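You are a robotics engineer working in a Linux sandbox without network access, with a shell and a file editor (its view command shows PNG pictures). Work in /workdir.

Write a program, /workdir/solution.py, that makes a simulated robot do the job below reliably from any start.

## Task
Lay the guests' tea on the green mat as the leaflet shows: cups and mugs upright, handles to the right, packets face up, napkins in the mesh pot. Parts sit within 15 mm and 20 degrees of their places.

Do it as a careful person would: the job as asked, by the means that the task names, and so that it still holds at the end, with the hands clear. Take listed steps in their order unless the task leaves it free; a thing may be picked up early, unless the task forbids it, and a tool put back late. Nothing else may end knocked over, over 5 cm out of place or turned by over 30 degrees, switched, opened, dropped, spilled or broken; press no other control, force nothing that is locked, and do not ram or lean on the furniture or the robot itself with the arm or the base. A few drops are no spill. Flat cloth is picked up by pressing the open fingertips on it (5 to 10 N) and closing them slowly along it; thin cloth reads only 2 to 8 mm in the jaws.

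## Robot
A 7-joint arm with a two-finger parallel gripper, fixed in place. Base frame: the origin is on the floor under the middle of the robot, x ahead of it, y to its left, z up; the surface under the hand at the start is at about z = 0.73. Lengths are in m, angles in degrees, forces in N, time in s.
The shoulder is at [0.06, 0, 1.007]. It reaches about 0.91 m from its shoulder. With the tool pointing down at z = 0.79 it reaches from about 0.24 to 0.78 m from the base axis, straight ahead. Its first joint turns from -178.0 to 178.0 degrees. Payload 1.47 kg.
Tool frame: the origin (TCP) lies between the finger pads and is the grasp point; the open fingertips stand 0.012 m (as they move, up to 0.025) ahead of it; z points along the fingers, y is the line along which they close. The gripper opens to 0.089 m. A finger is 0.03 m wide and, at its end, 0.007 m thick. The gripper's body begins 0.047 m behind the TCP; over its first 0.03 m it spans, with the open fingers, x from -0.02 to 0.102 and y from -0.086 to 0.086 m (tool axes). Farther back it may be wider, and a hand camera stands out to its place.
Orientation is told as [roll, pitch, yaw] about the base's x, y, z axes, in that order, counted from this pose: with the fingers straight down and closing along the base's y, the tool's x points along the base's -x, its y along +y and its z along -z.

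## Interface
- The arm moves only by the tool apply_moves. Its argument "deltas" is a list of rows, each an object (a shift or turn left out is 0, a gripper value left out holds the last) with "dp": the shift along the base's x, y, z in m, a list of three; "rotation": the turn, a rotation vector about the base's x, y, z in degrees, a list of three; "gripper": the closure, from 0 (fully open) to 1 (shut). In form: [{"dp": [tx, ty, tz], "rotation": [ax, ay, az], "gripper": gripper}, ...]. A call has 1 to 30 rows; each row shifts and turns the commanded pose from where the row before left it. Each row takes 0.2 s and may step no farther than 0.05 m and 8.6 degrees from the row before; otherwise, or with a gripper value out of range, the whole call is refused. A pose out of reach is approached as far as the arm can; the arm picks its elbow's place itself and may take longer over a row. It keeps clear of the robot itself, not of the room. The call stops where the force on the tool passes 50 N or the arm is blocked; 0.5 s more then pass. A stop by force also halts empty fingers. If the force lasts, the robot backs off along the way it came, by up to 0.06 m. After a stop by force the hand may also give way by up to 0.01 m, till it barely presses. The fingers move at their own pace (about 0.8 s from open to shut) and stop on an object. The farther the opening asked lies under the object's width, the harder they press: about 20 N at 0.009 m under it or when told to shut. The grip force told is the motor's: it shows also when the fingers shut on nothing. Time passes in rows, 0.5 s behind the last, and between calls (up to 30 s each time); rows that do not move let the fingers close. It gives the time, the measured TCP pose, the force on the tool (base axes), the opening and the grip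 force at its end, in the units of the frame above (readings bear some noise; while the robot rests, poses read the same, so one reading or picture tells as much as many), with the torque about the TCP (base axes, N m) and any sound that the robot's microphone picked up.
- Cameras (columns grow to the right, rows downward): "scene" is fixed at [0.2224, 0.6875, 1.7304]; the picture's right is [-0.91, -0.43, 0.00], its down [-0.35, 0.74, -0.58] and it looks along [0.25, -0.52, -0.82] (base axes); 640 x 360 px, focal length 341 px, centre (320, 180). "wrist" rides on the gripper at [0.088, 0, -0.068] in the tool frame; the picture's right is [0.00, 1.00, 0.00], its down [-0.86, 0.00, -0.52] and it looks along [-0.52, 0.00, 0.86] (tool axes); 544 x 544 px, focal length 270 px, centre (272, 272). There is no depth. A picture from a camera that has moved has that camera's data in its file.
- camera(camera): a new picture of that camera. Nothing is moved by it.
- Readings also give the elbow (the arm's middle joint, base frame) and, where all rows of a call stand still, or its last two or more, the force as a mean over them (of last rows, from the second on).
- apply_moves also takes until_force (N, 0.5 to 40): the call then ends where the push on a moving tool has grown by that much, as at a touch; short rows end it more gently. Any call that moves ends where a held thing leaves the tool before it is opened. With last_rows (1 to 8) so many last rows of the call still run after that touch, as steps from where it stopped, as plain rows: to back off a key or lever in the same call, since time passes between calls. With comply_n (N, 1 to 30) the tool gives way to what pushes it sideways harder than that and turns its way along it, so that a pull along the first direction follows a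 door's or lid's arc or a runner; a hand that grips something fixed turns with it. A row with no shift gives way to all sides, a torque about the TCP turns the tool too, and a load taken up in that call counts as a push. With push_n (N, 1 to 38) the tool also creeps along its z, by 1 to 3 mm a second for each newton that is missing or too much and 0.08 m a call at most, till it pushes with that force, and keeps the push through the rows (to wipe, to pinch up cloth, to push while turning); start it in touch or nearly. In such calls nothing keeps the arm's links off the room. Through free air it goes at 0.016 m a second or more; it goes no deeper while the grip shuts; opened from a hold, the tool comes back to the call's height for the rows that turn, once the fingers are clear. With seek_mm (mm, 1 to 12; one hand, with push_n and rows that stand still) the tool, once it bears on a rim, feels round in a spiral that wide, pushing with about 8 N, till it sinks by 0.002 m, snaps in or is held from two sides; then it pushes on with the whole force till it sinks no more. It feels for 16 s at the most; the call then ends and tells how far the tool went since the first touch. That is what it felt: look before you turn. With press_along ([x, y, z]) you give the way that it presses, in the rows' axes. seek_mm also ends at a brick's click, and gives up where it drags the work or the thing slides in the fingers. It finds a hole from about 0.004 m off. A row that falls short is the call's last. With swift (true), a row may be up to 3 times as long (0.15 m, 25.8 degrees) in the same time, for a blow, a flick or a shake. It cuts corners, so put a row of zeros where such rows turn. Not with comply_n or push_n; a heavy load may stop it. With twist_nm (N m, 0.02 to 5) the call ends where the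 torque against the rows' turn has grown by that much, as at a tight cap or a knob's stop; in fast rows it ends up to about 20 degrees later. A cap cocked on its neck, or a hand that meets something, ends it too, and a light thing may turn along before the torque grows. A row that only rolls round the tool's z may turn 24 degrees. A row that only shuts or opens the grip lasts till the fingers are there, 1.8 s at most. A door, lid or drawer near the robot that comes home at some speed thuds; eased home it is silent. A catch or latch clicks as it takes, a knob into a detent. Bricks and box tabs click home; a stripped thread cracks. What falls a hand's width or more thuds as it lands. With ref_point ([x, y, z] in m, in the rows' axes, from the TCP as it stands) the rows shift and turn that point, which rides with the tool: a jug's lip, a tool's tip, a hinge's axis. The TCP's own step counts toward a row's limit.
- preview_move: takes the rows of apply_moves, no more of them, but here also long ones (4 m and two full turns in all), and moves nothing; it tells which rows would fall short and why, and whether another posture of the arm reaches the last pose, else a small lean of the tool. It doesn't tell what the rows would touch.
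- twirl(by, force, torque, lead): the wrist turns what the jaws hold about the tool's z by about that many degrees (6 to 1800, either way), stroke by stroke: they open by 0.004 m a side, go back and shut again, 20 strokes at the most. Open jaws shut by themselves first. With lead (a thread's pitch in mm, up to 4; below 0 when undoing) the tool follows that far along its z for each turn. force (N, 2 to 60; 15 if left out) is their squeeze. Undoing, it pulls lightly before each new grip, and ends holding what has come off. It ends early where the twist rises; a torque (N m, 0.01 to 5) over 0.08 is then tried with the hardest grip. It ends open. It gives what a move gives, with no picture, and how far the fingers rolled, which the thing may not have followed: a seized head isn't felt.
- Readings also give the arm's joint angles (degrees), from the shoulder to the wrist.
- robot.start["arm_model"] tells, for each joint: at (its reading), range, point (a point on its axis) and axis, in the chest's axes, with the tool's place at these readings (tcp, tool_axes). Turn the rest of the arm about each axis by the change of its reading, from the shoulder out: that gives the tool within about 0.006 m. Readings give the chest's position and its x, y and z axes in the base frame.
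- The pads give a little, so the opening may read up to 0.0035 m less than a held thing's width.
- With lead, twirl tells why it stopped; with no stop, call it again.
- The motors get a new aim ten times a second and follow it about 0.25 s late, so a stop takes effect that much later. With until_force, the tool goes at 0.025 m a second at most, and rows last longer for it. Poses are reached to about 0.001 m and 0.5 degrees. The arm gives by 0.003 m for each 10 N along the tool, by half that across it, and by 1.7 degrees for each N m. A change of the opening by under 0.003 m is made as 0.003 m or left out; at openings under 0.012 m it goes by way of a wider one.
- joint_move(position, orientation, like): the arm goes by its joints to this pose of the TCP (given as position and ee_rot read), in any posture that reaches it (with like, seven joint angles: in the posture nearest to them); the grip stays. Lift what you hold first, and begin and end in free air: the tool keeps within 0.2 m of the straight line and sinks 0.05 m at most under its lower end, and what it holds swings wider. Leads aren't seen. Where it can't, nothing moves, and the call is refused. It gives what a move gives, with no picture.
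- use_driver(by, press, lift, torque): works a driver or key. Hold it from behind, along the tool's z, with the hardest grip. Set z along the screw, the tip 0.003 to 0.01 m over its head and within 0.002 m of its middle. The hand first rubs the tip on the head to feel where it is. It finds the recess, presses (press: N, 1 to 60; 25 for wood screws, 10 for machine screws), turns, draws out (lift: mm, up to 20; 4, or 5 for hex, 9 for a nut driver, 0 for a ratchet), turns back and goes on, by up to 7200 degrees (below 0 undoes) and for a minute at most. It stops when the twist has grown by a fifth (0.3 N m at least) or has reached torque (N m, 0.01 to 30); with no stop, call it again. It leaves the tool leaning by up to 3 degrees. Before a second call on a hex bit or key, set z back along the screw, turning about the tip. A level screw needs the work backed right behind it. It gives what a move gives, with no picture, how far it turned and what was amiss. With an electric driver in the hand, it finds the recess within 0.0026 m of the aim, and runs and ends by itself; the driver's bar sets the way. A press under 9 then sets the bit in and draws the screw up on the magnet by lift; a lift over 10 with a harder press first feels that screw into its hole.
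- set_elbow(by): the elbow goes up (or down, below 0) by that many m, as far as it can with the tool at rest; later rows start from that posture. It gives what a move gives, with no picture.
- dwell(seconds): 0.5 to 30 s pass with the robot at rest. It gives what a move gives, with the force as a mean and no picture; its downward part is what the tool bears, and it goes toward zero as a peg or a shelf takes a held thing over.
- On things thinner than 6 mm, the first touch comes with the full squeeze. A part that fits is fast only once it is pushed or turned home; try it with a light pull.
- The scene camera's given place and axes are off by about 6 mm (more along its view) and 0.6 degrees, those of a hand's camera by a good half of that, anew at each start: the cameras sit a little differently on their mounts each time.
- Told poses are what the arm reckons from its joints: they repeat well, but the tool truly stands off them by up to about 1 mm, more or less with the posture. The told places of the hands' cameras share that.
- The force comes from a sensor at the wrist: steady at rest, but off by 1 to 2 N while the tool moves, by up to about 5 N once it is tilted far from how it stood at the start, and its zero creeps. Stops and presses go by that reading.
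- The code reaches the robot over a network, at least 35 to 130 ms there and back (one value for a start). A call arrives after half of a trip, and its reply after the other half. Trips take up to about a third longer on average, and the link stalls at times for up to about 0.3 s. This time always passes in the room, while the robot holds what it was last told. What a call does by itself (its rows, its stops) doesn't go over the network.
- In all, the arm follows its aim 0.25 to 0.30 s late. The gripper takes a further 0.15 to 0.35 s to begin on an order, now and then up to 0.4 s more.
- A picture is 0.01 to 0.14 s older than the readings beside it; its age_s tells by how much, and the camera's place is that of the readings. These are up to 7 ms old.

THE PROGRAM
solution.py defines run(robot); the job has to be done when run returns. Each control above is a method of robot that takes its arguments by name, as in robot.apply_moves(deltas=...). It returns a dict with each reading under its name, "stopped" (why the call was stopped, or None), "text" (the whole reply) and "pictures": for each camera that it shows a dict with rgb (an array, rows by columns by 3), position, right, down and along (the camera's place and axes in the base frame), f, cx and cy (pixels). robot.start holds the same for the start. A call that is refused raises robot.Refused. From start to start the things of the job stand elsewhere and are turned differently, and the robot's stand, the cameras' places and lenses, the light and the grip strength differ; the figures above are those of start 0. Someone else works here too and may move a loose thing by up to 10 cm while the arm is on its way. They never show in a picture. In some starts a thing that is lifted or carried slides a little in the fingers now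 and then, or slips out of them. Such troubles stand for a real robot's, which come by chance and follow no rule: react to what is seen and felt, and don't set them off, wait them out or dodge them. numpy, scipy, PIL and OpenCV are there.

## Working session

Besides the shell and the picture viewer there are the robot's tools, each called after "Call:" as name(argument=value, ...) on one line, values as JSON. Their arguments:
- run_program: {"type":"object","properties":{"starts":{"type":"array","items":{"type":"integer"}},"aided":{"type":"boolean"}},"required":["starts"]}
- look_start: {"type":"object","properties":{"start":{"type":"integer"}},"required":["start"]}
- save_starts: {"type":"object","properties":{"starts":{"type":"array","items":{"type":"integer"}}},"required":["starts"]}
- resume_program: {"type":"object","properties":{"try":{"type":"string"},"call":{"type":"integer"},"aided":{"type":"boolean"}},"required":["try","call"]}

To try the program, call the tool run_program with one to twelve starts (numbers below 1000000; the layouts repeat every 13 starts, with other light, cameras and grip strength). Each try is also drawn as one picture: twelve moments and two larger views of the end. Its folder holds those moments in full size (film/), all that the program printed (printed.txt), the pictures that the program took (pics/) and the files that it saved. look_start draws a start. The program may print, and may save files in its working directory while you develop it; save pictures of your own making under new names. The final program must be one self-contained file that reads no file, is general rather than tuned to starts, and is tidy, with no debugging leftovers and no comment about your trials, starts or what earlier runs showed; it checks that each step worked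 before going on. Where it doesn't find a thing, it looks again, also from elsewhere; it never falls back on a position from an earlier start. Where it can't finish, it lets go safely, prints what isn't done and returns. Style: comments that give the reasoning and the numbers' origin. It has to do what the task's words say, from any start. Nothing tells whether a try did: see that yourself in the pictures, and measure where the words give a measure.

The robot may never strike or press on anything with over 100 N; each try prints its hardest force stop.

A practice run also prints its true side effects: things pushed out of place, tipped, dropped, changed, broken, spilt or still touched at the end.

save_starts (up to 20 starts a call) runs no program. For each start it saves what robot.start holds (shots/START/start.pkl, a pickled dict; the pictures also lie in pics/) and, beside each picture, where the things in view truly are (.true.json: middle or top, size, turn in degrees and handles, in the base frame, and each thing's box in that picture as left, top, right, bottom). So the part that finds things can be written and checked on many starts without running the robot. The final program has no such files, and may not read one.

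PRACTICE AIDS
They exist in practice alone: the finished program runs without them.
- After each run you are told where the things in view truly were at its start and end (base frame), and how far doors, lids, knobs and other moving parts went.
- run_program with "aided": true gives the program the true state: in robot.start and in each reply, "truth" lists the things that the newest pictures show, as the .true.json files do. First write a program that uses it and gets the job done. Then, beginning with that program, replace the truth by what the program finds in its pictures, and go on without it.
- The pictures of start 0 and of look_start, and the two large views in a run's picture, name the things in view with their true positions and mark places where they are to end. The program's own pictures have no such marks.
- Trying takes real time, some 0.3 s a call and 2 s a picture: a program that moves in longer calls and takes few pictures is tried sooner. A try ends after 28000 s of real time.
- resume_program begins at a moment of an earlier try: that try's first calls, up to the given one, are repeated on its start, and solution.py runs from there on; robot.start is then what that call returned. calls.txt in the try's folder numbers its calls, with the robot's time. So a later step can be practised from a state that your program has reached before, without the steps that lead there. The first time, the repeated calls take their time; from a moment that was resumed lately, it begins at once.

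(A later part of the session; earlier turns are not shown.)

```bash
cd /workdir; cat src/1_geometry.py src/2_arm.py
```

```text
"""Lays the guests' tea on the green mat, in the order of the leaflet's steps:
packets, mugs, saucers, cups, spoons, mesh pot, napkins.

The scene camera finds the mat roughly. The hand camera is then calibrated on the mat's
printed lines and finds every part by fitting its outline. Each move is planned against a
model of the hand, the parts, the leaflet and the wall. A part is looked at before it is
gripped and after it is put down, and is taken again if it is not where it belongs.

Lengths are in m and angles in degrees. Poses are 4 x 4 matrices in the base frame. The
mat's frame has x pointing away from the guests and y to their left.
"""
import contextlib
import itertools

import cv2
import numpy as np
from scipy import ndimage, optimize, sparse
from scipy.spatial.transform import Rotation

X, Y, Z = np.eye(3)


class Mishap(Exception):
    """A move did not work as planned; the caller looks again and retries."""


# ---------------------------------------------------------------------------- geometry

def shift(x=0.0, y=0.0, z=0.0):
    pose = np.eye(4)
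    pose[:3, 3] = x, y, z
    return pose


def turn(axis, angle):
    pose = np.eye(4)
    pose[:3, :3] = cv2.Rodrigues(np.radians(angle) * np.asarray(axis, float))[0]
    return pose


def nudge(values):
    """The pose change made of three shifts and a rotation vector."""
    return shift(*values[:3]) @ turn(values[3:6], 1.0)


def inverse(pose):
    return np.linalg.inv(pose)


def apply(pose, points):
    """Points (n, 3) carried by one pose, or by each of a stack of poses."""
    return np.asarray(points) @ np.swapaxes(pose[..., :3, :3], -1, -2) + pose[..., None, :3, 3]


def carried(poses, balls):
    """Balls (x, y, z, radius) carried by each of the poses."""
    return np.concatenate([apply(poses, balls[:, :3]), np.tile(balls[:, 3:], (len(poses), 1, 1))], axis=2)


def norm(vectors):
    return np.linalg.norm(vectors, axis=-1)


def unit(vectors):
    return vectors / (norm(vectors)[..., None] + 1e-12)


def wrap(angle):
    return (angle + 180.0) % 360.0 - 180.0


def bearing(vector):
    return np.degrees(np.arctan2(vector[..., 1], vector[..., 0]))


def angle_between(pose, other):
    cosine = (np.trace(pose[:3, :3].T @ other[:3, :3]) - 1) / 2
    return np.degrees(np.arccos(np.clip(cosine, -1, 1)))


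def unlikeness(pose, other):
    """How much two poses differ, with a degree counted as a millimetre."""
    return norm((pose - other)[:3, 3]) + angle_between(pose, other) / 1000


def apart(pose, other):
    """The distance between two poses as seen from above."""
    return norm(pose[:2, 3] - other[:2, 3])


def cheapest(costs, count):
    """The indices of the least costs, without the infinite ones."""
    return [index for index in np.argsort(costs)[:count] if np.isfinite(costs[index])]


def circle(radius, z=0.0, count=48):
    angles = np.linspace(0, 2 * np.pi, count, endpoint=False)
    return np.column_stack([radius * np.cos(angles), radius * np.sin(angles), np.full(count, z)])


def polygon(corners, spacing):
    """Points along a closed polygon, and the direction of the side that each lies on."""
    corners = np.asarray(corners, float)
    points, tangents = [], []
    for start, end in zip(corners, np.roll(corners, -1, axis=0)):
        count = max(1, int(norm(end - start) / spacing))
        points += [start + (end - start) * (k + 0.5) / count for k in range(count)]
        tangents += [unit(end - start)] * count
    return np.array(points), np.array(tangents)


def rectangle(half_x, half_y, z=0.0):
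    return np.array([[half_x, half_y, z], [-half_x, half_y, z],
                     [-half_x, -half_y, z], [half_x, -half_y, z]])


class Solid:
    """A box (three half sizes) or a cylinder along z (radius and half height)."""

    def __init__(self, pose, *half):
        self.pose, self.half = pose, np.array(half)
        self.reach = norm(self.half)

    def moved(self, pose):
        return Solid(pose @ self.pose, *self.half)

    def distance(self, points):
        """Signed distance of the points from the surface, below zero inside."""
        local = np.abs((points - self.pose[:3, 3]) @ self.pose[:3, :3])
        if len(self.half) == 2:
            local = np.stack([np.hypot(local[..., 0], local[..., 1]), local[..., 2]], axis=-1)
        over = local - self.half
        return norm(np.maximum(over, 0)) + np.minimum(over.max(axis=-1), 0)

    def hides(self, eye, points):
        """Which of the points the solid hides from the eye."""
        start = (eye - self.pose[:3, 3]) @ self.pose[:3, :3]
        ray = (points - eye) @ self.pose[:3, :3] + 1e-12
        flat = slice(0, 3) if len(self.half) == 3 else slice(2, 3)
        half = self.half if len(self.half) == 3 else self.half[1:]
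        ends = np.stack([(-half - start[flat]) / ray[..., flat], (half - start[flat]) / ray[..., flat]])
        enter, leave = ends.min(axis=0).max(axis=-1), ends.max(axis=0).min(axis=-1)
        if len(self.half) == 2:
            square = (ray[..., :2] ** 2).sum(axis=-1)
            middle = -(ray[..., :2] @ start[:2]) / square
            spread = middle ** 2 - (start[:2] @ start[:2] - self.half[0] ** 2) / square
            spread = np.where(spread > 0, np.sqrt(np.abs(spread)), -1.0)
            enter, leave = np.maximum(enter, middle - spread), np.minimum(leave, middle + spread)
        return (enter < leave) & (enter < 1) & (leave > 0)


# ---------------------------------------------------------------------------- the arm

OPEN = 0.089
DOWN = turn(X, 180)             # fingers down, with the camera's side of the hand toward +x
TOLD_ZERO = turn(Y, 180)        # the pose from which the robot counts its orientation
CAMERA_PLACE = np.array([0.088, 0.0, -0.068])


def finger_swing(width):
    """The angle (rad) of the 55 mm links that carry the fingers, as seen in the pictures."""
    return np.arcsin((width / 2 - 0.009) / 0.055)


def finger_reach(width):
    """How far the fingertips stand ahead of the TCP: 12 mm when open, 25 mm when shut."""
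    return 0.055 * np.cos(finger_swing(width)) - 0.030


def hand_at(point, yaw=0.0, tilt=0.0, roll=0.0):
    """A tool pose whose camera side faces yaw. A tilt above zero raises the camera side."""
    return shift(*point) @ turn(Z, yaw) @ DOWN @ turn(Y, tilt) @ turn(X, roll)


def finger_balls(width):
    """Balls (x, y, z, radius) in the tool frame that fill both pads."""
    tip, pad = finger_reach(width), width / 2
    balls = [(x, pad + 0.0035, tip - back, 0.0035) for back in (0.0035, 0.009) for x in (-0.0115, 0, 0.0115)]
    balls += [(x, pad + 0.006, tip - back, 0.006) for back in (0.018, 0.027, 0.036) for x in (-0.009, 0, 0.009)]
    return np.vstack([balls, np.array(balls) * (1, -1, 1, 1)])


def knuckle_balls(width):
    """Balls that fill the links between the pads and the gripper's body."""
    tip, pad = finger_reach(width), width / 2
    balls = [(x, pad + out, tip - back, 0.008)
             for out, back in ((0.009, 0.046), (0.017, 0.054), (0.026, 0.061)) for x in (-0.005, 0.005)]
    root = np.array([0, 0.035, -0.091])
    bend = root + turn(X, np.degrees(finger_swing(OPEN) - finger_swing(width)))[:3, :3] @ (0, 0.044, 0.019)
    pivot = np.array([0, pad + 0.026, tip - 0.061])
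    balls += [(*point, 0.007) for point in (bend, (bend + pivot) / 2, (2 * bend + root) / 3)]
    return np.vstack([balls, np.array(balls) * (1, -1, 1, 1)])


# The gripper's body, the flange, the camera on its strut and the plug opposite it.
BODY_BALLS = np.array(
    [(x, y, -0.058, 0.011) for x in (-0.017, 0, 0.017) for y in np.linspace(-0.04, 0.04, 5)]
    + [(0, y, -0.085, 0.034) for y in (-0.02, 0, 0.02)] + [(0, y, -0.122, 0.039) for y in (-0.015, 0.015)]
    + [(0, 0, z, 0.043) for z in (-0.155, -0.185, -0.215)] + [(0, 0, -0.255, 0.052)]
    + [(0.094, 0, -0.080, 0.022), (0.062, 0, -0.105, 0.014), (-0.045, 0, -0.102, 0.022)])


class Kinematics:
    """The arm's model from robot.start, solved for many poses at once."""

    def __init__(self, start):
        model = start["arm_model"]
        chest = np.eye(4)
        chest[:3, :3], chest[:3, 3] = np.transpose(start["chest axes"]), start["chest position"]
        self.zero = np.array(model["at"])
        # 6 degrees in reserve, since the arm's own choice of elbow differs a little from ours.
        self.low, self.high = np.transpose(model["range"]) + np.array([[6.0], [-6.0]])
        self.points = apply(chest, model["point"])
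        self.axes = unit(np.array(model["axis"]) @ chest[:3, :3].T)
        self.tool = np.eye(4)
        self.tool[:3, :3], self.tool[:3, 3] = np.transpose(model["tool_axes"]), model["tcp"]
        self.tool = chest @ self.tool
        self.shoulder = self.points[1]

    def forward(self, joints):
        """The tool's poses, with a point on each joint's axis and that axis."""
        chain = np.tile(np.eye(4), (len(joints), 1, 1))
        points, axes = [], []
        for point, axis, angle in zip(self.points, self.axes, np.radians(joints - self.zero).T):
            points.append(chain[:, :3, :3] @ point + chain[:, :3, 3])
            axes.append(chain[:, :3, :3] @ axis)
            link = np.tile(np.eye(4), (len(joints), 1, 1))
            link[:, :3, :3] = Rotation.from_rotvec(angle[:, None] * axis).as_matrix()
            link[:, :3, 3] = point - link[:, :3, :3] @ point
            chain = chain @ link
        return chain @ self.tool, np.stack(points, axis=1), np.stack(axes, axis=1)

    def refine(self, poses, joints, rounds):
        """Damped least squares that draws the elbow upright. Gives the joints and which hit."""
        for _ in range(rounds):
            tools, points, axes = self.forward(joints)
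            twist = Rotation.from_matrix(poses[:, :3, :3] @ np.swapaxes(tools[:, :3, :3], 1, 2)).as_rotvec()
            error = np.hstack([poses[:, :3, 3] - tools[:, :3, 3], 0.25 * twist])
            rates = np.concatenate([np.cross(axes, tools[:, None, :3, 3] - points), 0.25 * axes], axis=2)
            pull = np.zeros_like(joints)
            pull[:, 2] = -0.1 * np.radians(joints[:, 2])
            rest = error - np.einsum("nji,nj->ni", rates, pull)
            solved = np.linalg.solve(np.swapaxes(rates, 1, 2) @ rates + 1e-4 * np.eye(6), rest[..., None])
            step = np.degrees(pull + (rates @ solved)[..., 0])
            step *= np.minimum(1, 20 / (np.abs(step).max(axis=1, keepdims=True) + 1e-9))
            joints = np.clip(joints + step, self.low, self.high)
        return joints, norm(error) < 0.001

    def solve(self, poses):
        """Joints in the plain posture: the elbow up, the arm swung toward the wrist."""
        joints = np.tile([0.0, 0, 0, 100, 0, 78, 0], (len(poses), 1))
        joints[:, 0] = bearing(poses[:, :3, 3] - 0.2 * poses[:, :3, 2] - self.shoulder)
        joints[:, 6] = wrap(joints[:, 0] - yaw_of(poses))
        joints, hit = self.refine(poses, np.clip(joints, self.low, self.high), 22)
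        # A nearly straight elbow is slow and soft, a forearm rolled far over is a dead end, and
        # at a nearly straight wrist the arm flips into other postures.
        return joints, hit & (joints[:, 3] > 27) & (np.abs(joints[:, 4]) < 115) & (joints[:, 5] > 20)

    @staticmethod
    def unwound(joints):
        """The same posture, without the half turn that the first and third joint may have made against each other."""
        if abs(joints[2]) < 90:
            return joints
        return np.r_[wrap(joints[0] + 180), -joints[1], wrap(joints[2] + 180), joints[3:]]

    def wrist_balls(self, joints):
        """Balls (n, m, 4) that fill the wrist's housing and the forearm."""
        _, points, axes = self.forward(joints)
        wrist = points[:, 5]
        centres = [wrist + 0.035 * axes[:, 5], wrist - 0.035 * axes[:, 5]]
        centres += [wrist - back * axes[:, 4] for back in (0.0, 0.06, 0.12, 0.18, 0.24)]
        radii = np.tile([[0.05]] * 2 + [[0.06]] * 5, (len(joints), 1, 1))
        return np.concatenate([np.stack(centres, axis=1), radii], axis=2)


def yaw_of(poses):
    """Where the camera side of a tool pose faces, once its lean is taken out."""
    return np.degrees(np.arctan2(poses[..., 1, 0] + poses[..., 0, 1], poses[..., 0, 0] - poses[..., 1, 1]))


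def blend(start, end, spin=None, count=1, step=0.02):
    """At least count poses from start to end, at most a step and 7 degrees apart.

    The hand turns about z by spin, or else the short way round, while its lean changes evenly.
    """
    yaws = yaw_of(start), yaw_of(end)
    spin = wrap(yaws[1] - yaws[0]) if spin is None else spin
    leans = [Rotation.from_matrix((turn(Z, -yaw) @ pose @ DOWN)[:3, :3]).as_rotvec(degrees=True)
             for yaw, pose in zip(yaws, (start, end))]
    way = end[:3, 3] - start[:3, 3]
    count = max(count, int(max(norm(way) / step, (abs(spin) + norm(leans[1] - leans[0])) / 7)) + 1)
    return np.array([shift(*(start[:3, 3] + part * way)) @ turn(Z, yaws[0] + part * spin)
                     @ turn(leans[0] + part * (leans[1] - leans[0]), 1.0) @ DOWN
                     for part in np.arange(1, count + 1) / count])


class Arm:
    """Sends moves, and keeps the commanded pose, from which the robot counts its rows."""

    def __init__(self, robot):
        self.robot = robot
        self.kinematics = Kinematics(robot.start)
        self._read(robot.start)
        self.aim = self.pose

    def _read(self, reply):
        self.pose = shift(*reply["position"])
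        self.pose[:3, :3] = Rotation.from_euler("xyz", reply["ee_rot"], degrees=True).as_matrix()
        self.pose = self.pose @ TOLD_ZERO
        self.joints = np.array(reply["joint angles"])
        self.width, self.squeeze = reply["grip_width"], reply["grasp_force"]
        if reply["stopped"]:
            self.aim = self.pose
        return reply["stopped"]

    def _call(self, control, **arguments):
        try:
            return self._read(control(**arguments))
        except self.robot.Refused as refusal:
            self.aim = self.pose
            raise Mishap(f"the robot refused a move ({refusal})") from refusal

    def follow(self, poses, touch=None):
        """Goes through the poses, one row each. With touch (N) it ends at a contact.

        Returns why the robot stopped, or None.
        """
        options = {} if touch is None else {"until_force": touch}
        for stretch in np.array_split(poses, -(-len(poses) // (30 if touch else 12))):
            rows = []
            for pose in stretch:
                # The robot reads a row to 0.1 mm and 0.01 degrees, so the rest is carried over to the next.
                origin = self.aim[:3, 3]
                step = (pose[:3, 3] - origin).round(4)
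                rotation = Rotation.from_matrix(pose[:3, :3] @ self.aim[:3, :3].T).as_rotvec(degrees=True).round(2)
                rows.append({"dp": step.tolist(), "rotation": rotation.tolist()})
                self.aim = shift(*origin + step) @ turn(rotation, 1.0) @ shift(*-origin) @ self.aim
            stopped = self._call(self.robot.apply_moves, deltas=rows, **options)
            # On long moves the elbow drifts sideways, which the plans do not foresee.
            if not stopped and touch is None and abs(self.joints[2]) > 15:
                stopped = self._call(self.robot.set_elbow, by=0.3)
            if stopped:
                return stopped
        # Poses are reached to about 1 mm and 0.5 degrees, so far more means that it fell short.
        if norm(self.pose[:3, 3] - self.aim[:3, 3]) > 0.006 or angle_between(self.pose, self.aim) > 3:
            self.aim = self.pose
            return "it fell short"
        return None

    def go(self, pose, touch=None):
        return self.follow(blend(self.aim, pose), touch)

    def drag(self, way, force):
        """Shifts the hand slowly by a level way while it presses down with the force, and lifts it off.

        It ends early if something catches.
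        """
        rows = [{"dp": [0, 0, 0]}] * 4 + [{"dp": (way / 26).tolist()}] * 26
        self._call(self.robot.apply_moves, deltas=rows, push_n=force, press_along=[0, 0, -1], until_force=4 * force)
        self._call(self.robot.apply_moves, deltas=[{"dp": [0, 0, 0.01]}] * 2)
        self.aim = self.pose

    def grip(self, width):
        closure = float(np.clip(1 - width / OPEN, 0, 1))
        self._call(self.robot.apply_moves, deltas=[{"gripper": closure}])

    def change_posture(self, pose):
        """Goes to the pose by the joints, into the plain posture. Only for free air."""
        joints, _ = self.kinematics.solve(pose[None])
        angles = Rotation.from_matrix((pose @ inverse(TOLD_ZERO))[:3, :3]).as_euler("xyz", degrees=True)
        self._call(self.robot.joint_move, position=pose[:3, 3].tolist(), orientation=angles.tolist(),
                   like=joints[0].tolist())
        self.aim = self.pose
```

```bash
cd /workdir; cat src/3_pictures.py src/4_finding.py; cat dev/edge.py; cat dev/drops.py; cat dev/wrap.py; cat dev/hooks.py
```

```text
# ---------------------------------------------------------------------------- pictures

# Colours are given as lightness, red over green, and green over blue. All are logarithms, which
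# turns a camera's brightness and tint into offsets; white paper is about (0, 0, 0).
TO_COLOUR = np.array([[1 / 3, 1 / 3, 1 / 3], [1, -1, 0], [0, 1, -1]])
LIGHT, RED, YELLOW = np.eye(3)


class Shot:
    """A picture's colours, with the camera's pose. Pixels that the hand hides are NaN."""

    def __init__(self, picture, hand=None, width=OPEN, roll=0.0, errors=np.zeros(8), tint=0.0):
        self.pose = self.told = shift(*picture["position"])
        self.told[:3, :3] = np.column_stack([picture["right"], picture["down"], picture["along"]])
        self.focal, self.centre = picture["f"], np.array([picture["cx"], picture["cy"]]) - 0.5
        # A slight blur and 6 added counts keep down the grain.
        smooth = cv2.GaussianBlur(picture["rgb"].astype(np.float32), (0, 0), 0.7) + 6
        self.colours = (np.log(smooth) @ TO_COLOUR.T - tint).astype(np.float32)
        if hand is not None:
            self.wrist = hand @ turn(Z, -roll)
            self.correct(errors)
            hidden = np.zeros(self.colours.shape[:2], np.uint8)
            corners = np.array(list(itertools.product((-1, 1), repeat=3)))
            for balls, side in itertools.product((finger_balls(width), knuckle_balls(width)), (-1, 1)):
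                balls = balls[balls[:, 1] * side > 0]
                points = (balls[:, None, :3] + (balls[:, None, 3:] + 0.001) * corners).reshape(-1, 3)
                cv2.fillConvexPoly(hidden, cv2.convexHull(self.pixels(apply(hand, points)).astype(np.int32)), 1)
            hidden[int(0.8 * len(hidden)):] = 1         # the gripper's body fills the lowest fifth
            self.colours[hidden > 0] = np.nan

    def correct(self, errors):
        """Takes in how the hand camera is off: six values for its mounting, and two for a lean of the wrist.

        The lean comes from the arm's joints, so it does not turn with the roll of the last one.
        """
        self.errors = errors
        self.pose = self.wrist @ turn((*errors[6:], 0), 1.0) @ inverse(self.wrist) @ self.told @ nudge(errors[:6])

    def pixels(self, points):
        local = (points - self.pose[:3, 3]) @ self.pose[:3, :3]
        return local[..., :2] * (self.focal / np.maximum(local[..., 2:], 0.005)) + self.centre

    def at(self, pixels):
        """The colours at an array (n, m, 2) of pixels, NaN where they are not seen."""
        pixels = pixels.astype(np.float32)
        return np.concatenate([cv2.remap(self.colours, pixels[first:first + 30000], None, cv2.INTER_LINEAR,
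                                         borderValue=(np.nan,) * 3) for first in range(0, len(pixels), 30000)])

    def sample(self, points):
        return self.at(self.pixels(points))


def ramp(values, low, high):
    return np.clip((values - low) / (high - low), 0, 1)


def grid(centre, half_x, half_y, step):
    """A level grid (n, m, 3) of points in the frame of a pose."""
    x, y = np.meshgrid(*(np.arange(-round(half / step), round(half / step) + 1) * step
                         for half in (half_x, half_y)), indexing="ij")
    return apply(centre, np.stack([x, y, 0 * x], axis=-1))


# ---------------------------------------------------------------------------- the mat

# What is printed on the mat, in its frame, measured in close pictures.
MAT_HALF, MAT_THICKNESS = (0.155, 0.210), 0.004
MAT_BORDER = (0.151, 0.206)
FIELDS = {"orange": (0.082, 0.075), "purple": (0.082, 0.0), "blue": (0.082, -0.075)}
MUG_PLACES = (0.085, 0.166), (0.085, -0.152)
SAUCER_PLACES = (-0.075, 0.141), (-0.075, -0.105)
SPOON_PLACES = (-0.0755, 0.068), (-0.0755, -0.178)
POT_PLACE = (-0.045, 0.0)
MAT_COLOUR = np.array([-1.03, -0.42, 0.19])
MAT_RINGS = ([(place, 0.033) for place in MUG_PLACES] + [(place, 0.056) for place in SAUCER_PLACES]
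             + [(POT_PLACE, 0.040)])


def find_mat(shot, height):
    """The mat's pose to about a grid step, and a score up to 1.

    It is a green rectangle with the three fields as a gap in its far half.
    """
    step = 0.005
    points = grid(shift(0.25, 0, height), 0.95, 1.1, step)
    _, red, yellow = np.moveaxis(np.nan_to_num(shot.sample(points)), -1, 0)
    greenness = ramp((np.minimum(-red, yellow) - red) / 2, 0.05, 0.2) * (yellow > 0)
    best = (0.0, None)
    for yaw in range(-180, 180, 3):
        x, y, _ = np.moveaxis(grid(turn(Z, -yaw), 0.3, 0.3, step), -1, 0)
        beyond = np.maximum(np.abs(x) - MAT_HALF[0], np.abs(y) - MAT_HALF[1])
        pattern = np.where(beyond < 0, 1.0, np.where(beyond < 0.025, -1.0, 0.0))
        pattern[(np.abs(x - FIELDS["purple"][0]) < 0.061) & (np.abs(y) < 0.107)] = -1
        scores = cv2.filter2D(greenness, -1, pattern / (pattern > 0).sum())
        if scores.max() > best[0]:
            best = scores.max(), shift(*points[np.unravel_index(scores.argmax(), scores.shape)]) @ turn(Z, yaw)
    return best


def calibrate(shots, mat, corrected=False, levelled=True):
    """Fits the mat's pose and the hand camera's errors to the printed lines.

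    With corrected those errors are taken as known, and with levelled the mat's height.
    Returns both, and the share of the lines that lie within a pixel of where they should.
    """
    lines = [polygon(rectangle(*MAT_BORDER), 0.008)]
    lines += [polygon(circle(radius) + (*place, 0), 0.008) for place, radius in MAT_RINGS]
    points, tangents = (np.vstack(column) for column in zip(*lines))
    known = shots[0].errors
    # The values count in units of how far each may be off: the mat roughly found, the camera as the interface says.
    doubt = np.array([0.02, 0.02, 0.01, 5, 0.004, 0.004, 0.01, 0.5, 0.5, 0.5, 0.3, 0.3])
    doubt[2] *= not levelled
    doubt[4:] *= not corrected

    def unpack(values):
        values = values * doubt
        return shift(*values[:3]) @ mat @ turn(Z, values[3]), known + values[4:]

    def project(values, points):
        pose, errors = unpack(values)
        for shot in shots:
            shot.correct(errors)
        return np.array([shot.pixels(apply(pose, points)) for shot in shots])

    values = np.zeros(len(doubt))
    for reach in (12, 8, 4, 3, 3):
        pixels = project(values, points)
        across = unit(project(values, points + 0.001 * tangents) - pixels)[..., ::-1] * (1, -1)
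        steps = np.arange(-reach - 2, reach + 2.1, 0.25)
        light = np.array([shot.at(start[:, None] + way[:, None] * steps[:, None])[..., 0]
                          for shot, start, way in zip(shots, pixels, across)])
        ridge = np.nan_to_num(light[..., 8:-8] - np.maximum(light[..., :-16], light[..., 16:]))
        ridge = ndimage.gaussian_filter1d(ridge, 2)
        seen = ridge.max(axis=-1) > 0.1
        found = pixels + across * steps[8:-8][ridge.argmax(axis=-1)][..., None]

        def misses(values):
            return np.r_[((project(values, points) - found) * across).sum(axis=-1)[seen], 0.5 * values]

        values = optimize.least_squares(misses, values, loss="cauchy", f_scale=reach / 6).x
    good = (np.abs(misses(values)[:-len(doubt)]) < 1).sum()
    return *unpack(values), good / np.isfinite(light).all(axis=-1).sum()

# ---------------------------------------------------------------------------- finding things

# Colours as ranges (low, high), from pictures of the things in light and in shade.
WHITE = (-1.15, -0.06, -0.05), (0.6, 0.07, 0.10)
SHADED_WHITE = (-3.0, -0.08, -0.08), (0.6, 0.09, 0.16)
BLACK = (-4.0, -0.15, -0.15), (-1.5, 0.30, 0.22)
MESH = (-4.0, -0.15, -0.15), (-1.3, 0.18, 0.18)
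WOOD = (-1.9, 0.27, 0.12), (-0.9, 0.40, 0.33)
BRASS = (-1.6, 0.05, 0.58), (0.0, 0.36, 1.5)
GREEN = (-1.6, -0.52, 0.10), (-0.7, -0.28, 0.27)
BAND_BLUE = (-2.3, -0.70, -1.0), (-0.4, 0.02, -0.14)


def likeness(colours, wanted):
    """1 within the wanted range, falling to 0 a little outside."""
    excess = np.maximum(np.float32(wanted[0]) - colours, colours - np.float32(wanted[1]))
    return np.clip(1 - (excess / np.float32((0.25, 0.05, 0.05))).max(axis=-1), 0, 1)


class Mark:
    """Something to be seen on a thing: n groups of k probes (k, n, 3) in its frame, and a test of their colours."""

    def __init__(self, probes, test):
        self.probes, self.test = np.array(probes, float), test

    def score(self, shot, poses):
        """How well the mark shows, from 0 to 1, with the thing at each of the poses."""
        points = apply(poses, self.probes.reshape(-1, 3))
        answers = self.test(shot.sample(points).reshape(len(poses), *self.probes.shape))
        # A third of it may be out of sight for free.
        return np.nansum(answers, axis=1) / np.maximum(np.isfinite(answers).sum(axis=1), 0.67 * self.probes.shape[1])


def patch(points, colour):
    """Points of a given colour."""
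    return Mark([points], lambda colours: likeness(colours[:, 0], colour))


def trace(points, colour):
    """Points of which at least one has a given colour."""
    return Mark(points[:, None], lambda colours: likeness(colours, colour).max(axis=1))


def contrast(inner, outer, step):
    """All the inner probes stand out from all the outer ones; step is a clear difference in colour."""
    weights = np.float32(step / (step @ step))

    def test(colours):
        values = colours @ weights
        return np.tanh(np.maximum(values[:, :len(inner)].min(axis=1) - values[:, len(inner):].max(axis=1), 0))

    return Mark([*inner, *outer], test)


def even(points, others):
    """Pairs of points that are equally light, as on one flat face."""
    return Mark([points, others], lambda colours: 1 - ramp(np.abs((colours[:, 0] - colours[:, 1]) @ LIGHT), 0.05, 0.15))


def edge(line, step, gap=0.0018):
    """An outline, running anticlockwise, whose inside stands out from its outside."""
    points, outward = line[0], unit(np.cross(line[1], Z))
    return contrast([points - gap * outward], [points + gap * outward], step)


def border(line, gap=0.0018):
    """An outline across which the colour changes either way, and more than it does along it."""
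    points, along, outward = line[0], gap * line[1], gap * unit(np.cross(line[1], Z))

    def test(colours):
        over, beside = (norm((colours[:, k] - colours[:, k + 1]) * np.float32((1, 2, 2))) for k in (0, 2))
        return np.tanh(np.maximum(over - beside, 0) / 0.05)

    return Mark([points - outward, points + outward, points - along - outward, points + along - outward], test)


def ridge(line, step, gap, inner=(0,)):
    """A line that stands out from what lies on both sides of it, at each of the inner offsets."""
    points, across = line[0], unit(np.cross(line[1], Z))
    return contrast([points + off * across for off in inner], [points - gap * across, points + gap * across], step)


def ring(radius, z, count=24):
    points = circle(radius, z, count)
    return points, unit(np.cross(Z, points))


def arch(radius, x, z):
    """A line over the top of a cylinder that lies along x with its axis at z."""
    angles = np.radians(np.linspace(-55, 55, 9))
    return np.column_stack([np.full(9, x), radius * np.sin(angles), z + radius * np.cos(angles)]), np.tile(Y, (9, 1))


def upright_poses(points, yaws):
    poses = np.tile(np.eye(4), (len(points), 1, 1))
    poses[:, :3, :3] = Rotation.from_rotvec(np.outer(yaws, Z), degrees=True).as_matrix()
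    poses[:, :3, 3] = points
    return poses


def rate(marks, shot, poses):
    """The geometric mean of the marks' scores, so that none may be missing."""
    return np.exp(np.mean([np.log(mark.score(shot, poses) + 0.01) for mark in marks], axis=0))


def polish(shape, shot, pose, marks=None):
    """Climbs from a pose to the one near it that fits the marks best. Returns its score and that pose."""
    steps = np.array(list(itertools.product((0, -1, 1), (0, -1, 1), (0, -1, 1) if shape.marks else (0,))))
    for size in (2, 1, 0.5, 0.25):
        for _ in range(6):
            poses = pose @ upright_poses(0.001 * size * steps * (1, 1, 0), 1.5 * size * steps[:, 2])
            scores = rate(marks or shape.round_marks + shape.marks, shot, poses)
            pose = poses[scores.argmax()]
            if scores.argmax() == 0:
                break
    return scores.max(), pose


def search(shape, shot, points, yaws=range(0, 360, 6)):
    """Tries the shape at the points (3 mm apart) and turns. Gives a list of (score, pose).

    Marks that look alike from all sides thin out the points before the turns are tried.
    """
    def sift(poses, scores, marks):
        for mark in marks:
            if len(poses):
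                answers = mark.score(shot, poses)
                poses, scores = poses[answers > 0.15], (scores * answers)[answers > 0.15]
        best = np.argsort(-scores)[:1500]
        return poses[best], scores[best]

    poses, scores = sift(upright_poses(points, np.zeros(len(points))), np.ones(len(points)), shape.round_marks)
    if shape.marks:
        turns = np.array([turn(Z, yaw) for yaw in yaws])
        poses, _ = sift((poses[:, None] @ turns).reshape(-1, 4, 4), np.repeat(scores, len(turns)), shape.marks)
    found = []
    while len(poses) and len(found) < 6:
        found.append(polish(shape, shot, poses[0]))
        poses = poses[norm(poses[:, :3, 3] - poses[0, :3, 3]) > 0.02]
    return found
_rng=np.random.default_rng(int(_time.time()*1000)%100000+__import__('os').getpid())
_deliver=Job.deliver; _count={}
def _spots(s,part):
    r=s.room; out=[]
    c=r.cells[(np.abs(r.uncluttered)<.004)&(r.inland>.09)]; c=c[norm((c-s._tray)[:,:2])<.17]
    sa=[p for p in r.parts if p.name=='saucer' and r.lookup(r.inland,p.pose[None,:3,3])[0]>.07]; pk=[p for p in r.parts if 'packet' in p.name]
    for _ in range(60):
        u=_rng.random(); d=turn(Z,_rng.uniform(0,360))[:3,0]
        if u<.55 and len(c): p=c[_rng.integers(len(c))]+_rng.uniform(0,.018)*d
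        elif u<.9 and sa: p=sa[_rng.integers(len(sa))].pose[:3,3]+_rng.uniform(.02,.06)*d
        else: p=pk[_rng.integers(3)].pose[:3,3]+_rng.uniform(.02,.05)*d
        if r.lookup(r.inland,p[None])[0]>.085 and all(apart(o.pose,shift(*p))>.085 for o in r.parts if o is not part and o.shape.height>.04): out.append(p)
    return out
def _dl(s,target):
    part,g,hand=s.held
    if part.name in('cup','mug') and part.shape in part.shapes and _count.get(part,0)<EDGE and __import__('sys').exc_info()[1] is None:
        goals=np.array([shift(*p)@turn(Z,bearing(part.pose[:,0])+_rng.uniform(-60,60))@hand@turn(Y,_rng.choice([0,0,-25,25,50])) for p in _spots(s,part)])
        goals=goals[np.isfinite(s.planner.strain(shift(z=.03)@goals,g.release,part))] if len(goals) else []
        if s.reach(goals[:5]):
            _count[part]=_count.get(part,0)+1
            say('DROP',part.name,_uv(s,s.arm.pose@inverse(hand)))
            s.arm.grip(min(OPEN,g.width+.012)); s.arm.go(shift(z=.05)@s.arm.aim); s.arm.grip(max(0,g.width-.015))
            raise Mishap('forced drop %d'%_rng.integers(99))
    _deliver(s,target)
Job.deliver=_dl
EDGE=3
_sv=Job.survey
def _sv2(s):
    _sv(s); s._tray=np.mean([p.pose[:3,3] for p in s.room.parts if p.name in('cup','mug')],axis=0)
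Job.survey=_sv2
_lay=Job.lay
Job.lay=lambda s,p: 'skipped' if p.name in('spoon','pot','napkins') else _lay(s,p)
def print(*a):
    say('PRINT',*a)
    if a[0]!='mishap' and 'skipped' not in a[-1] and 'the pot for it' not in a[-1]: _print(*a)
import sys,glob,re
for d in sorted(glob.glob('/workdir/runs/%s*'%sys.argv[1])):
    out=[]; pic=0
    for l in open(d+'/log.txt'):
        m=re.search(r'pic (\d+)',l)
        if m: pic=int(m.group(1))
        if l.startswith('DROP'): out.append(['%s@%d'%(l.split()[1],pic+1)])
        elif not out: continue
        elif l.startswith('LOOK') and l.split()[1] in('cup','mug'):
            t=re.search(r'tilt (\S+)',l); e=re.search(r'ERR \[\s*(\S+)\s+(\S+?)\s*\]',l)
            out[-1].append('%s/%.0f'%(l.split()[2],float(t.group(1))) if t else l.split()[2])
        elif l.startswith('PRINT mishap') and 'forced' not in l:
            out[-1].append('!'+l.split('|')[1].strip().replace('it is ','').replace('the ','')[:8].replace(' ','_')+str(pic))
    print(d[-3:])
    for o in out:
        odd=any('!' in x or 'L' in x for x in o)
        print('  ',' '.join(o[:16])+(' ..%d'%len(o) if len(o)>16 else '')) if odd else print('  .'+o[1] if len(o)>1 else '',end='')


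# ======== dev wrapper
import pickle as _pk, time as _time, traceback as _tb
_L=open('log.txt','w')
def say(*a): _L.write(' '.join(map(str,a))+'\n'); _L.flush()
class Rec:
    def __init__(s,robot): s._r=robot; s.start=robot.start; s.Refused=robot.Refused; s.n=0; s.calls=0; s.last=robot.start; s.truth=robot.start.get('truth'); s.tag=''; s.cal=s.note=None; _pk.dump(robot.start,open('start.pkl','wb'))
    def __getattr__(s,name):
        def f(**kw):
            s.calls+=1
            r=getattr(s._r,name)(**kw)
            if r.get('truth'): s.truth=r['truth']
            if name=='camera':
                P=dict(r['pictures'][kw['camera']]); P['rgb']=cv2.imencode('.png',P['rgb'])[1]
                _pk.dump(dict(P,reading={k:v for k,v in s.last.items() if k not in('pictures','text','truth')},truth=s.truth,call=s.calls,tag=s.tag,cal=s.cal,note=s.note),open('p%03d.pkl'%s.n,'wb')); say('  #%d pic %d %s'%(s.calls,s.n,s.tag)); s.n+=1
            elif 'position' in r:
                s.last=r; d=kw.get('deltas',[])
                say('  #%d %s n%d%s t%.0f p%s F%s w%.4f/%.0f q%s %s'%(s.calls,name[:5],len(d),' g' if d and 'gripper' in d[0] else ' u' if 'until_force' in kw else '',r['t'],r['position'],r['wrist_force'],r['grip_width'],r['grasp_force'],np.round(r['joint angles']).astype(int).tolist(),(r['stopped'] or '')[:110]),{k:v for k,v in r.items() if 'sound' in k or 'hear' in k} or '')
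            return r
        return f
_print=print
def print(*a): say('PRINT',*a); _print(*a)
def _ix(p,sh): return (p.shapes+[sh]).index(sh)
_NAMES={'mug':'banded mug','cup':'banded cup','saucer':'banded saucer','spoon':'brass spoon','pot':'small mesh pot','napkins':'napkin bundle'}
def _true(job,part,near=None):
    n=_NAMES.get(part.name,part.name.replace(' packet',' snack packet')); near=part.pose[:3,3] if near is None else near
    c=[t for t in job.robot.truth or [] if t['name']==n]
    return min(c,key=lambda t:norm(np.array(t['centre'])[:2]-near[:2])) if c else None
def _cmp(job,part):
    t=_true(job,part)
    if t is None: return ''
    y=t['yaw']+(90 if 'packet' in part.name or 'napkin' in part.name else 0); c=np.array(t['centre'],float)
    if part.name in('cup','mug') and t['tilt']%180<20: c[:2]-=np.array([np.cos(np.radians(y)),np.sin(np.radians(y))])*(t['size'][0]-.058)/2
    k=360/part.shape.period
    return 'ERR %s dyaw %.0f tilt %s foot %.3f'%(np.round(1000*(part.pose[:2,3]-c[:2]),1),wrap(k*(bearing(part.pose[:,0])-y))/k if k<3 else 0,t['tilt'],t['foot_top_z'][0])
def _uv(job,p): q=inverse(job.room.mat)@p; return '(%.3f %.3f %.3f %.0f)'%(*q[:3,3],bearing(q[:,0]))
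def _hook(cls,name,before=None,after=None):
    if not hasattr(cls,name): return
    f=getattr(cls,name)
    def g(s,*a,**k):
        if before: before(s,*a,**k)
        t=_time.process_time(); r=f(s,*a,**k); _T[name]=_T.get(name,0)+_time.process_time()-t
        if after: after(s,r,*a,**k)
        return r
    setattr(cls,name,g)
_T={}
def _tag(t): return lambda s,*a,**k:setattr(s.robot,'tag',t+(' '+a[0].name if a and isinstance(a[0],Part) else ''))
_hook(Job,'survey',_tag('survey'),lambda s,r:[say('FOUND',p.name,p.pose is not None and (_uv(s,p.pose),_ix(p,p.shape))) for p in s.room.parts]+[say('FIX',[_uv(s,f.pose) for f in s.room.fixtures[2:]])])
_hook(Job,'hunt',_tag('hunt'),lambda s,r,p:setattr(s.robot,'tag','look '+p.name))
_hook(Job,'look',_tag('look'),lambda s,r,p,*a,**k:say('LOOK',p.name,_ix(p,p.shape),_uv(s,p.pose),_cmp(s,p)))
_hook(Job,'finds',None,lambda s,r,p,*a,**k:s.robot.tag!='survey' and say('  finds',[(round(float(x[0]),2),_ix(p,x[1]),_uv(s,x[2])) for x in r][:4]))
_hook(Job,'fetch',lambda s,p,g,h:(_tag('fetch')(s,p),say('FETCH',p.name,np.round(h[:3,3],3),'yaw %.0f lean %.0f'%(yaw_of(h),np.degrees(np.arccos(-h[2,2]))))))
_hook(Job,'deliver',lambda s,t,*a,**k:say('DELIVER',_uv(s,t)))
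for _n in('strain','route','views','transfer','free_spots'): _hook(Planner,_n)
_hook(Room,'note')
_hook(Job,'recover',lambda s:print('mishap',s.robot.tag,'|',str(__import__('sys').exc_info()[1])[:60]))
_hook(Job,'still_there',None,lambda s,r,p,*a:r or say('NOT THERE',p.name))
_hook(Job,'draw',None,lambda s,r,p:say('DRAW',p.name,r))
_hook(Job,'view',lambda s,pt,d,p=None,*a:p is None and setattr(s.robot,'tag','final'))
_touch=Job.touch
def _t(s,goal,force):
    if s.held and DEV_PICS: s.robot.tag='held '+s.held[0].name; s.robot.note=dict(hand=s.held[2],shape=(s.held[0].shapes+[s.held[0].shape]).index(s.held[0].shape)); s.picture()
    return _touch(s,goal,force)
Job.touch=_t
def _sz(s,p,g,h):
    if DEV_PICS: s.robot.tag='at '+p.name; s.robot.note=dict(hand=h,shape=(p.shapes+[p.shape]).index(p.shape)); s.picture()
_hook(Job,'seize',_sz)
_shoot=Job.picture
def _p(s): s.robot.cal=(s.room.mat if s.room else None,s.errors,s.tint); return _shoot(s)
Job.picture=_p
DEV_PICS=False
_run=run
def run(robot):
    R=Rec(robot)
    try: _run(R)
    except Exception: say(_tb.format_exc()); _print(_tb.format_exc()[-600:])
    say('CPU',{k:round(v,1) for k,v in _T.items()},round(_time.process_time()))
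_hook(Job,'face_down',None,lambda s,r,p,sh:say('FACE',r,round(float(rim_light(sh,p.pose)),2)))
_hook(Room,'move_mat',None,lambda s,r,m:say('MAT MOVED',np.round(m[:3,3],4),round(bearing(m[:,0]),1)))
_hook(Arm,'change_posture',lambda s,p:say('POSTURE',s.joints.round()))
```

```bash
cd /workdir; cat dev/v.py dev/why.py dev/lean.py; cat dev/ed.py; python3 dev/drops.py 047
```

```text
"""v.py cols run:idx ...: crops round the looked-for vessel that is the most tilted"""
import sys,glob,pickle; sys.path.insert(0,'/workdir')
from core import *
from PIL import Image
def get(a):
    r,k=a.split(':'); d=sorted(glob.glob('/workdir/runs/*'+r))[-1]; p=pickle.load(open('%s/p%03d.pkl'%(d,int(k)),'rb'))
    p['rgb']=cv2.imdecode(p['rgb'],1); R=p['reading']
    pose=shift(*R['position']); pose[:3,:3]=Rotation.from_euler('xyz',R['ee_rot'],degrees=True).as_matrix(); pose=pose@TOLD_ZERO
    sh=Shot(p,pose,R['grip_width'],R['joint angles'][6],p['cal'][1],p['cal'][2])
    T=[t for t in p['truth'] if t['name'] in('banded cup','banded mug') and t['name'].split()[1] in p['tag']+' cup'*('final' in p['tag']) and t['centre'][2]>0]
    t=max(T,key=lambda t:min(t['tilt'],180-t['tilt']))
    return p,sh,t
if __name__=='__main__':
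    cols=int(sys.argv[1]); ims=[]
    for a in sys.argv[2:]:
        p,sh,t=get(a); c=np.array(t['centre'],float)
        px=sh.pixels(c); r=.10/norm(c-sh.pose[:3,3])*270; M=np.array([[140/r,0,140-px[0]*140/r],[0,140/r,140-px[1]*140/r]])
        o=cv2.warpAffine(p['rgb'],M,(280,280),flags=cv2.INTER_CUBIC); cv2.putText(o,'%s t%.0f z%.3f'%(a,t['tilt'],t['foot_top_z'][0]),(3,14),0,.45,(255,255,0),1); ims.append(o)
    ims+=[0*ims[0]]*(-len(ims)%cols)
    Image.fromarray(np.vstack([np.hstack(ims[i:i+cols]) for i in range(0,len(ims),cols)])).save('/workdir/view/s.png')
import sys; sys.path.insert(0,'/workdir/dev')
from mock import *
def prep(L,upto):
    d=[d for d in SURVEYS if int(d[-2:])%13==L][0]; j=Mock(Fake(start(d))); j.d=d; j.rng=None; j.survey()
    for p in j.room.parts[:upto]: j.wipe(p); p.shape=p.shapes[0]; p.pose=p.target()
    return j
def why(j,p,g=None,pose=None):
    g=g or p.shape.grips; H=(p.pose if pose is None else pose)@g.hands; K=j.arm.kinematics; r=j.room
    q,hit=K.solve(H); q2,hit2=K.solve(g.backed(H,HOVER))
    f=carried(H,np.vstack([finger_balls(g.opening),knuckle_balls(g.opening)])); b=np.hstack([carried(H,BODY_BALLS),K.wrist_balls(q)])
    c=j.planner.strain(H,g.opening,p,g); gf=r.gap(f,p); gb=r.gap(b,p); fl=r.headroom(b)[0]
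    print(p.name,uv(j,p.pose),'base',p.pose[:2,3].round(3),'reach',hit.sum(),'hover',(hit&hit2).sum(),'finite',np.isfinite(c).sum(),'of',len(H))
    for i in np.flatnonzero(hit)[np.argsort(c[hit],kind='stable')][:int(os.environ.get('N',6))]:
        print('  ',g.hands[i][:3,3].round(3),'yaw %.0f dir %s'%(yaw_of(g.hands[i]),H[i][:3,2].round(2)),q[i].round().astype(int),hit2[i],'f %.3f b %.3f fl %.3f c %.2f'%(gf[i],gb[i],fl[i],c[i]))
if __name__=='__main__':
    for a in sys.argv[1:]:
        L,i=map(int,a.split(':')); j=prep(L,i); print('L',L,end=' '); why(j,j.room.parts[i])
"""lean.py RUN name x y idx...: propped finds near a point in unaided pictures"""
import sys,time,warnings; sys.path.insert(0,'/workdir/dev'); warnings.simplefilter('ignore')
from un import *
np.set_printoptions(precision=3,suppress=True)
run=sys.argv[1]; shapes={'cup':CUP,'mug':MUG}[sys.argv[2]][0].propped; c=np.array([float(sys.argv[3]),float(sys.argv[4]),.73])
LE=[l for l in range(-75,76,15) if l]
score,g,mat,e,q,P=cal(run); tint=np.nanmedian([Shot(*p,e).sample(grid(mat,.14,.19,.005)) for p in P],axis=(0,1,2))-MAT_COLOUR
F=files(run); ims=[]
for k in map(int,sys.argv[5:]):
    p=load(F[k]); sh=Shot(*p,e,tint); pts=grid(shift(*c),.13,.13,.003).reshape(-1,3); t=time.time()
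    f=sorted([(s,i,po) for i,S in enumerate(shapes) for s,po in search(S,sh,pts)],key=lambda f:-f[0])
    near=[x for x in f if norm(x[2][:2,3]-c[:2])<.025]; far=[x for x in f if norm(x[2][:2,3]-c[:2])>=.025]
    eye=sh.pose[:3,3]-c
    print(k,'slope %.0f d %.2f'%(np.degrees(np.arccos(unit(eye)[2])),norm(eye)),' '.join('%.2f L%d (%.0f %.0f) y%.0f|'%(s,LE[i],*1000*(po[:2,3]-c[:2]),bearing(po[:,0])) for s,i,po in near[:2]+far[:3]),'%.0fs'%(time.time()-t))
    px=sh.pixels(c+.03*Z); r=.08/norm(c-sh.pose[:3,3])*270; M=np.array([[150/r,0,150-px[0]*150/r],[0,150/r,150-px[1]*150/r]])
    o=cv2.warpAffine(p[0]['rgb'],M,(300,300),flags=cv2.INTER_CUBIC)
    for (s,i,po),col in zip(near,((255,0,0),)):
        for m in shapes[i].marks[1:]:
            for u in sh.pixels(apply(po,m.probes[:2].mean(0)))@M[:,:2].T+M[:,2]: cv2.circle(o,tuple(u.round().astype(int).tolist()),1,col,-1)
    ims.append(o)
Image.fromarray(np.hstack(ims)).save('/workdir/view/s.png')
def sub(f,*pairs):
    f='/workdir/'+f; s=open(f).read()
    for a,b in pairs:
        if isinstance(a,tuple): i=s.index(a[0]); a=s[i:s.index(a[1],i) if a[1] else None]
        assert s.count(a)==1,(f,a,s.count(a))
        s=s.replace(a,b)
    open(f,'w').write(s)
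153
  .2/93  .2/82   mug@27 2/75 !no_longe28 2/75 0/0 0/0 1/180
  .2/90  .2/82  .2/90   cup@56 !not_to_b60 !nowhere_71 !nowhere_82 !nowhere_93 !nowhere_104 1/180
  .2/88  .2/88   cup@122 2/88 2/88 !no_grip_127 2/88 !no_grip_128 2/88 !no_grip_129 2/88 !no_grip_130 0/0 0/0 !nowhere_145 !nowhere_156 !nowhere_167 !nowhere_178 ..36
154
  .1/180   mug@23 !not_to_b27 !not_to_b38 !nowhere_49 !nowhere_60 !nowhere_71 !nowhere_82 3/67 2/90
  .3/67   mug@92 2/97 !no_longe93 2/97
  .2/90  .2/90   cup@107 2/90 !no_grip_107 2/90 !no_grip_108 2/90 !no_grip_109 2/90 !no_grip_110 1/156
   cup@121 !not_to_b125 3/60 3/60 3/60 3/60 3/60 3/59 3/60 3/60 3/60 3/60 3/60 3/60 3/60 3/60 ..37
   cup@268 !not_to_b272 !nowhere_283 !nowhere_294 !nowhere_305 !nowhere_316 !nowhere_327 !nowhere_338 !nowhere_349 !nowhere_360 !not_to_b370 !nowhere_381 !nowhere_392 !nowhere_403 !nowhere_414 !nowhere_425 ..23
155
  .2/94  .3/67   mug@27 2/81 !not_to_b32 2/81 2/81 2/90 0/0 0/0 1/180
  .2/90  .0/5   mug@60 2/91 2/94 0/0 0/0 !no_longe70 1/180
   cup@79 2/88 !no_grip_83 2/88 !no_grip_84 2/88 !no_grip_85 2/88 !no_grip_86 1/180
  .0/0  .1/180   cup@95 1/180 !no_longe96 1/180 0/0 0/0 2/88 !no_grip_104 2/88 !no_grip_105 2/88 !no_grip_106 2/88 !no_grip_107 2/88 !no_grip_109 ..22
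156
  .2/90   mug@22 2/69 !jaws_did24 2/68 !jaws_did26 2/66
  .0/14   mug@36 2/92 !arm_stop37 2/93
  .2/90   mug@43 2/90 2/90 !fingers_47 2/90 0/0 0/0 1/180
  .3/59   cup@106 2/59 !no_longe109 2/59 !no_longe111 2/59 !jaws_did112 2/88 !arm_stop115 2/88
  .2/88   cup@123 2/88 !arm_stop125 0/0 0/0 2/88
  .3/59   cup@137 3/50 3/59 3/59 3/59 !arm_stop147 2/88 0/0 0/0
157
  .2/97  .3/67  .3/43   mug@43 2/91 !arm_stop45 2/101
  .3/61   mug@55 3/71 2/90 2/90 0/0 !arm_stop63 0/0 0/0 1/180
   cup@79 2/88 !arm_stop82 2/88
  .3/59  .2/88   cup@112 2/88 !no_grip_112 2/88 !no_grip_113 2/88 !no_grip_114 2/88 !no_grip_115 1/158
   cup@118 !not_to_b122 !nowhere_133 !nowhere_144 !nowhere_155 !nowhere_166 2/88 !no_grip_168 2/88 !no_grip_169 2/88 !no_grip_170 2/88 !no_grip_171 !nowhere_182 !nowhere_193 ..30
158
   mug@23 2/75 !no_longe25 2/75 !no_longe27 2/75
  .2/90  .3/73   mug@45 !not_to_b49 !nowhere_60 !not_to_b66 !nowhere_77 !nowhere_88 !nowhere_99 !nowhere_110 !no_longe112 1/180
  .1/159  .2/88   cup@126 !not_to_b130 !nowhere_141 !nowhere_152 !nowhere_163 !nowhere_174 1/180
   cup@177 !not_to_b181 !nowhere_192 !nowhere_203 !nowhere_214 !nowhere_225 !nowhere_237 !nowhere_248 !nowhere_259 !nowhere_270 !nowhere_281 !nowhere_292 !nowhere_303 !nowhere_314 !nowhere_325 !nowhere_336 ..30
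```

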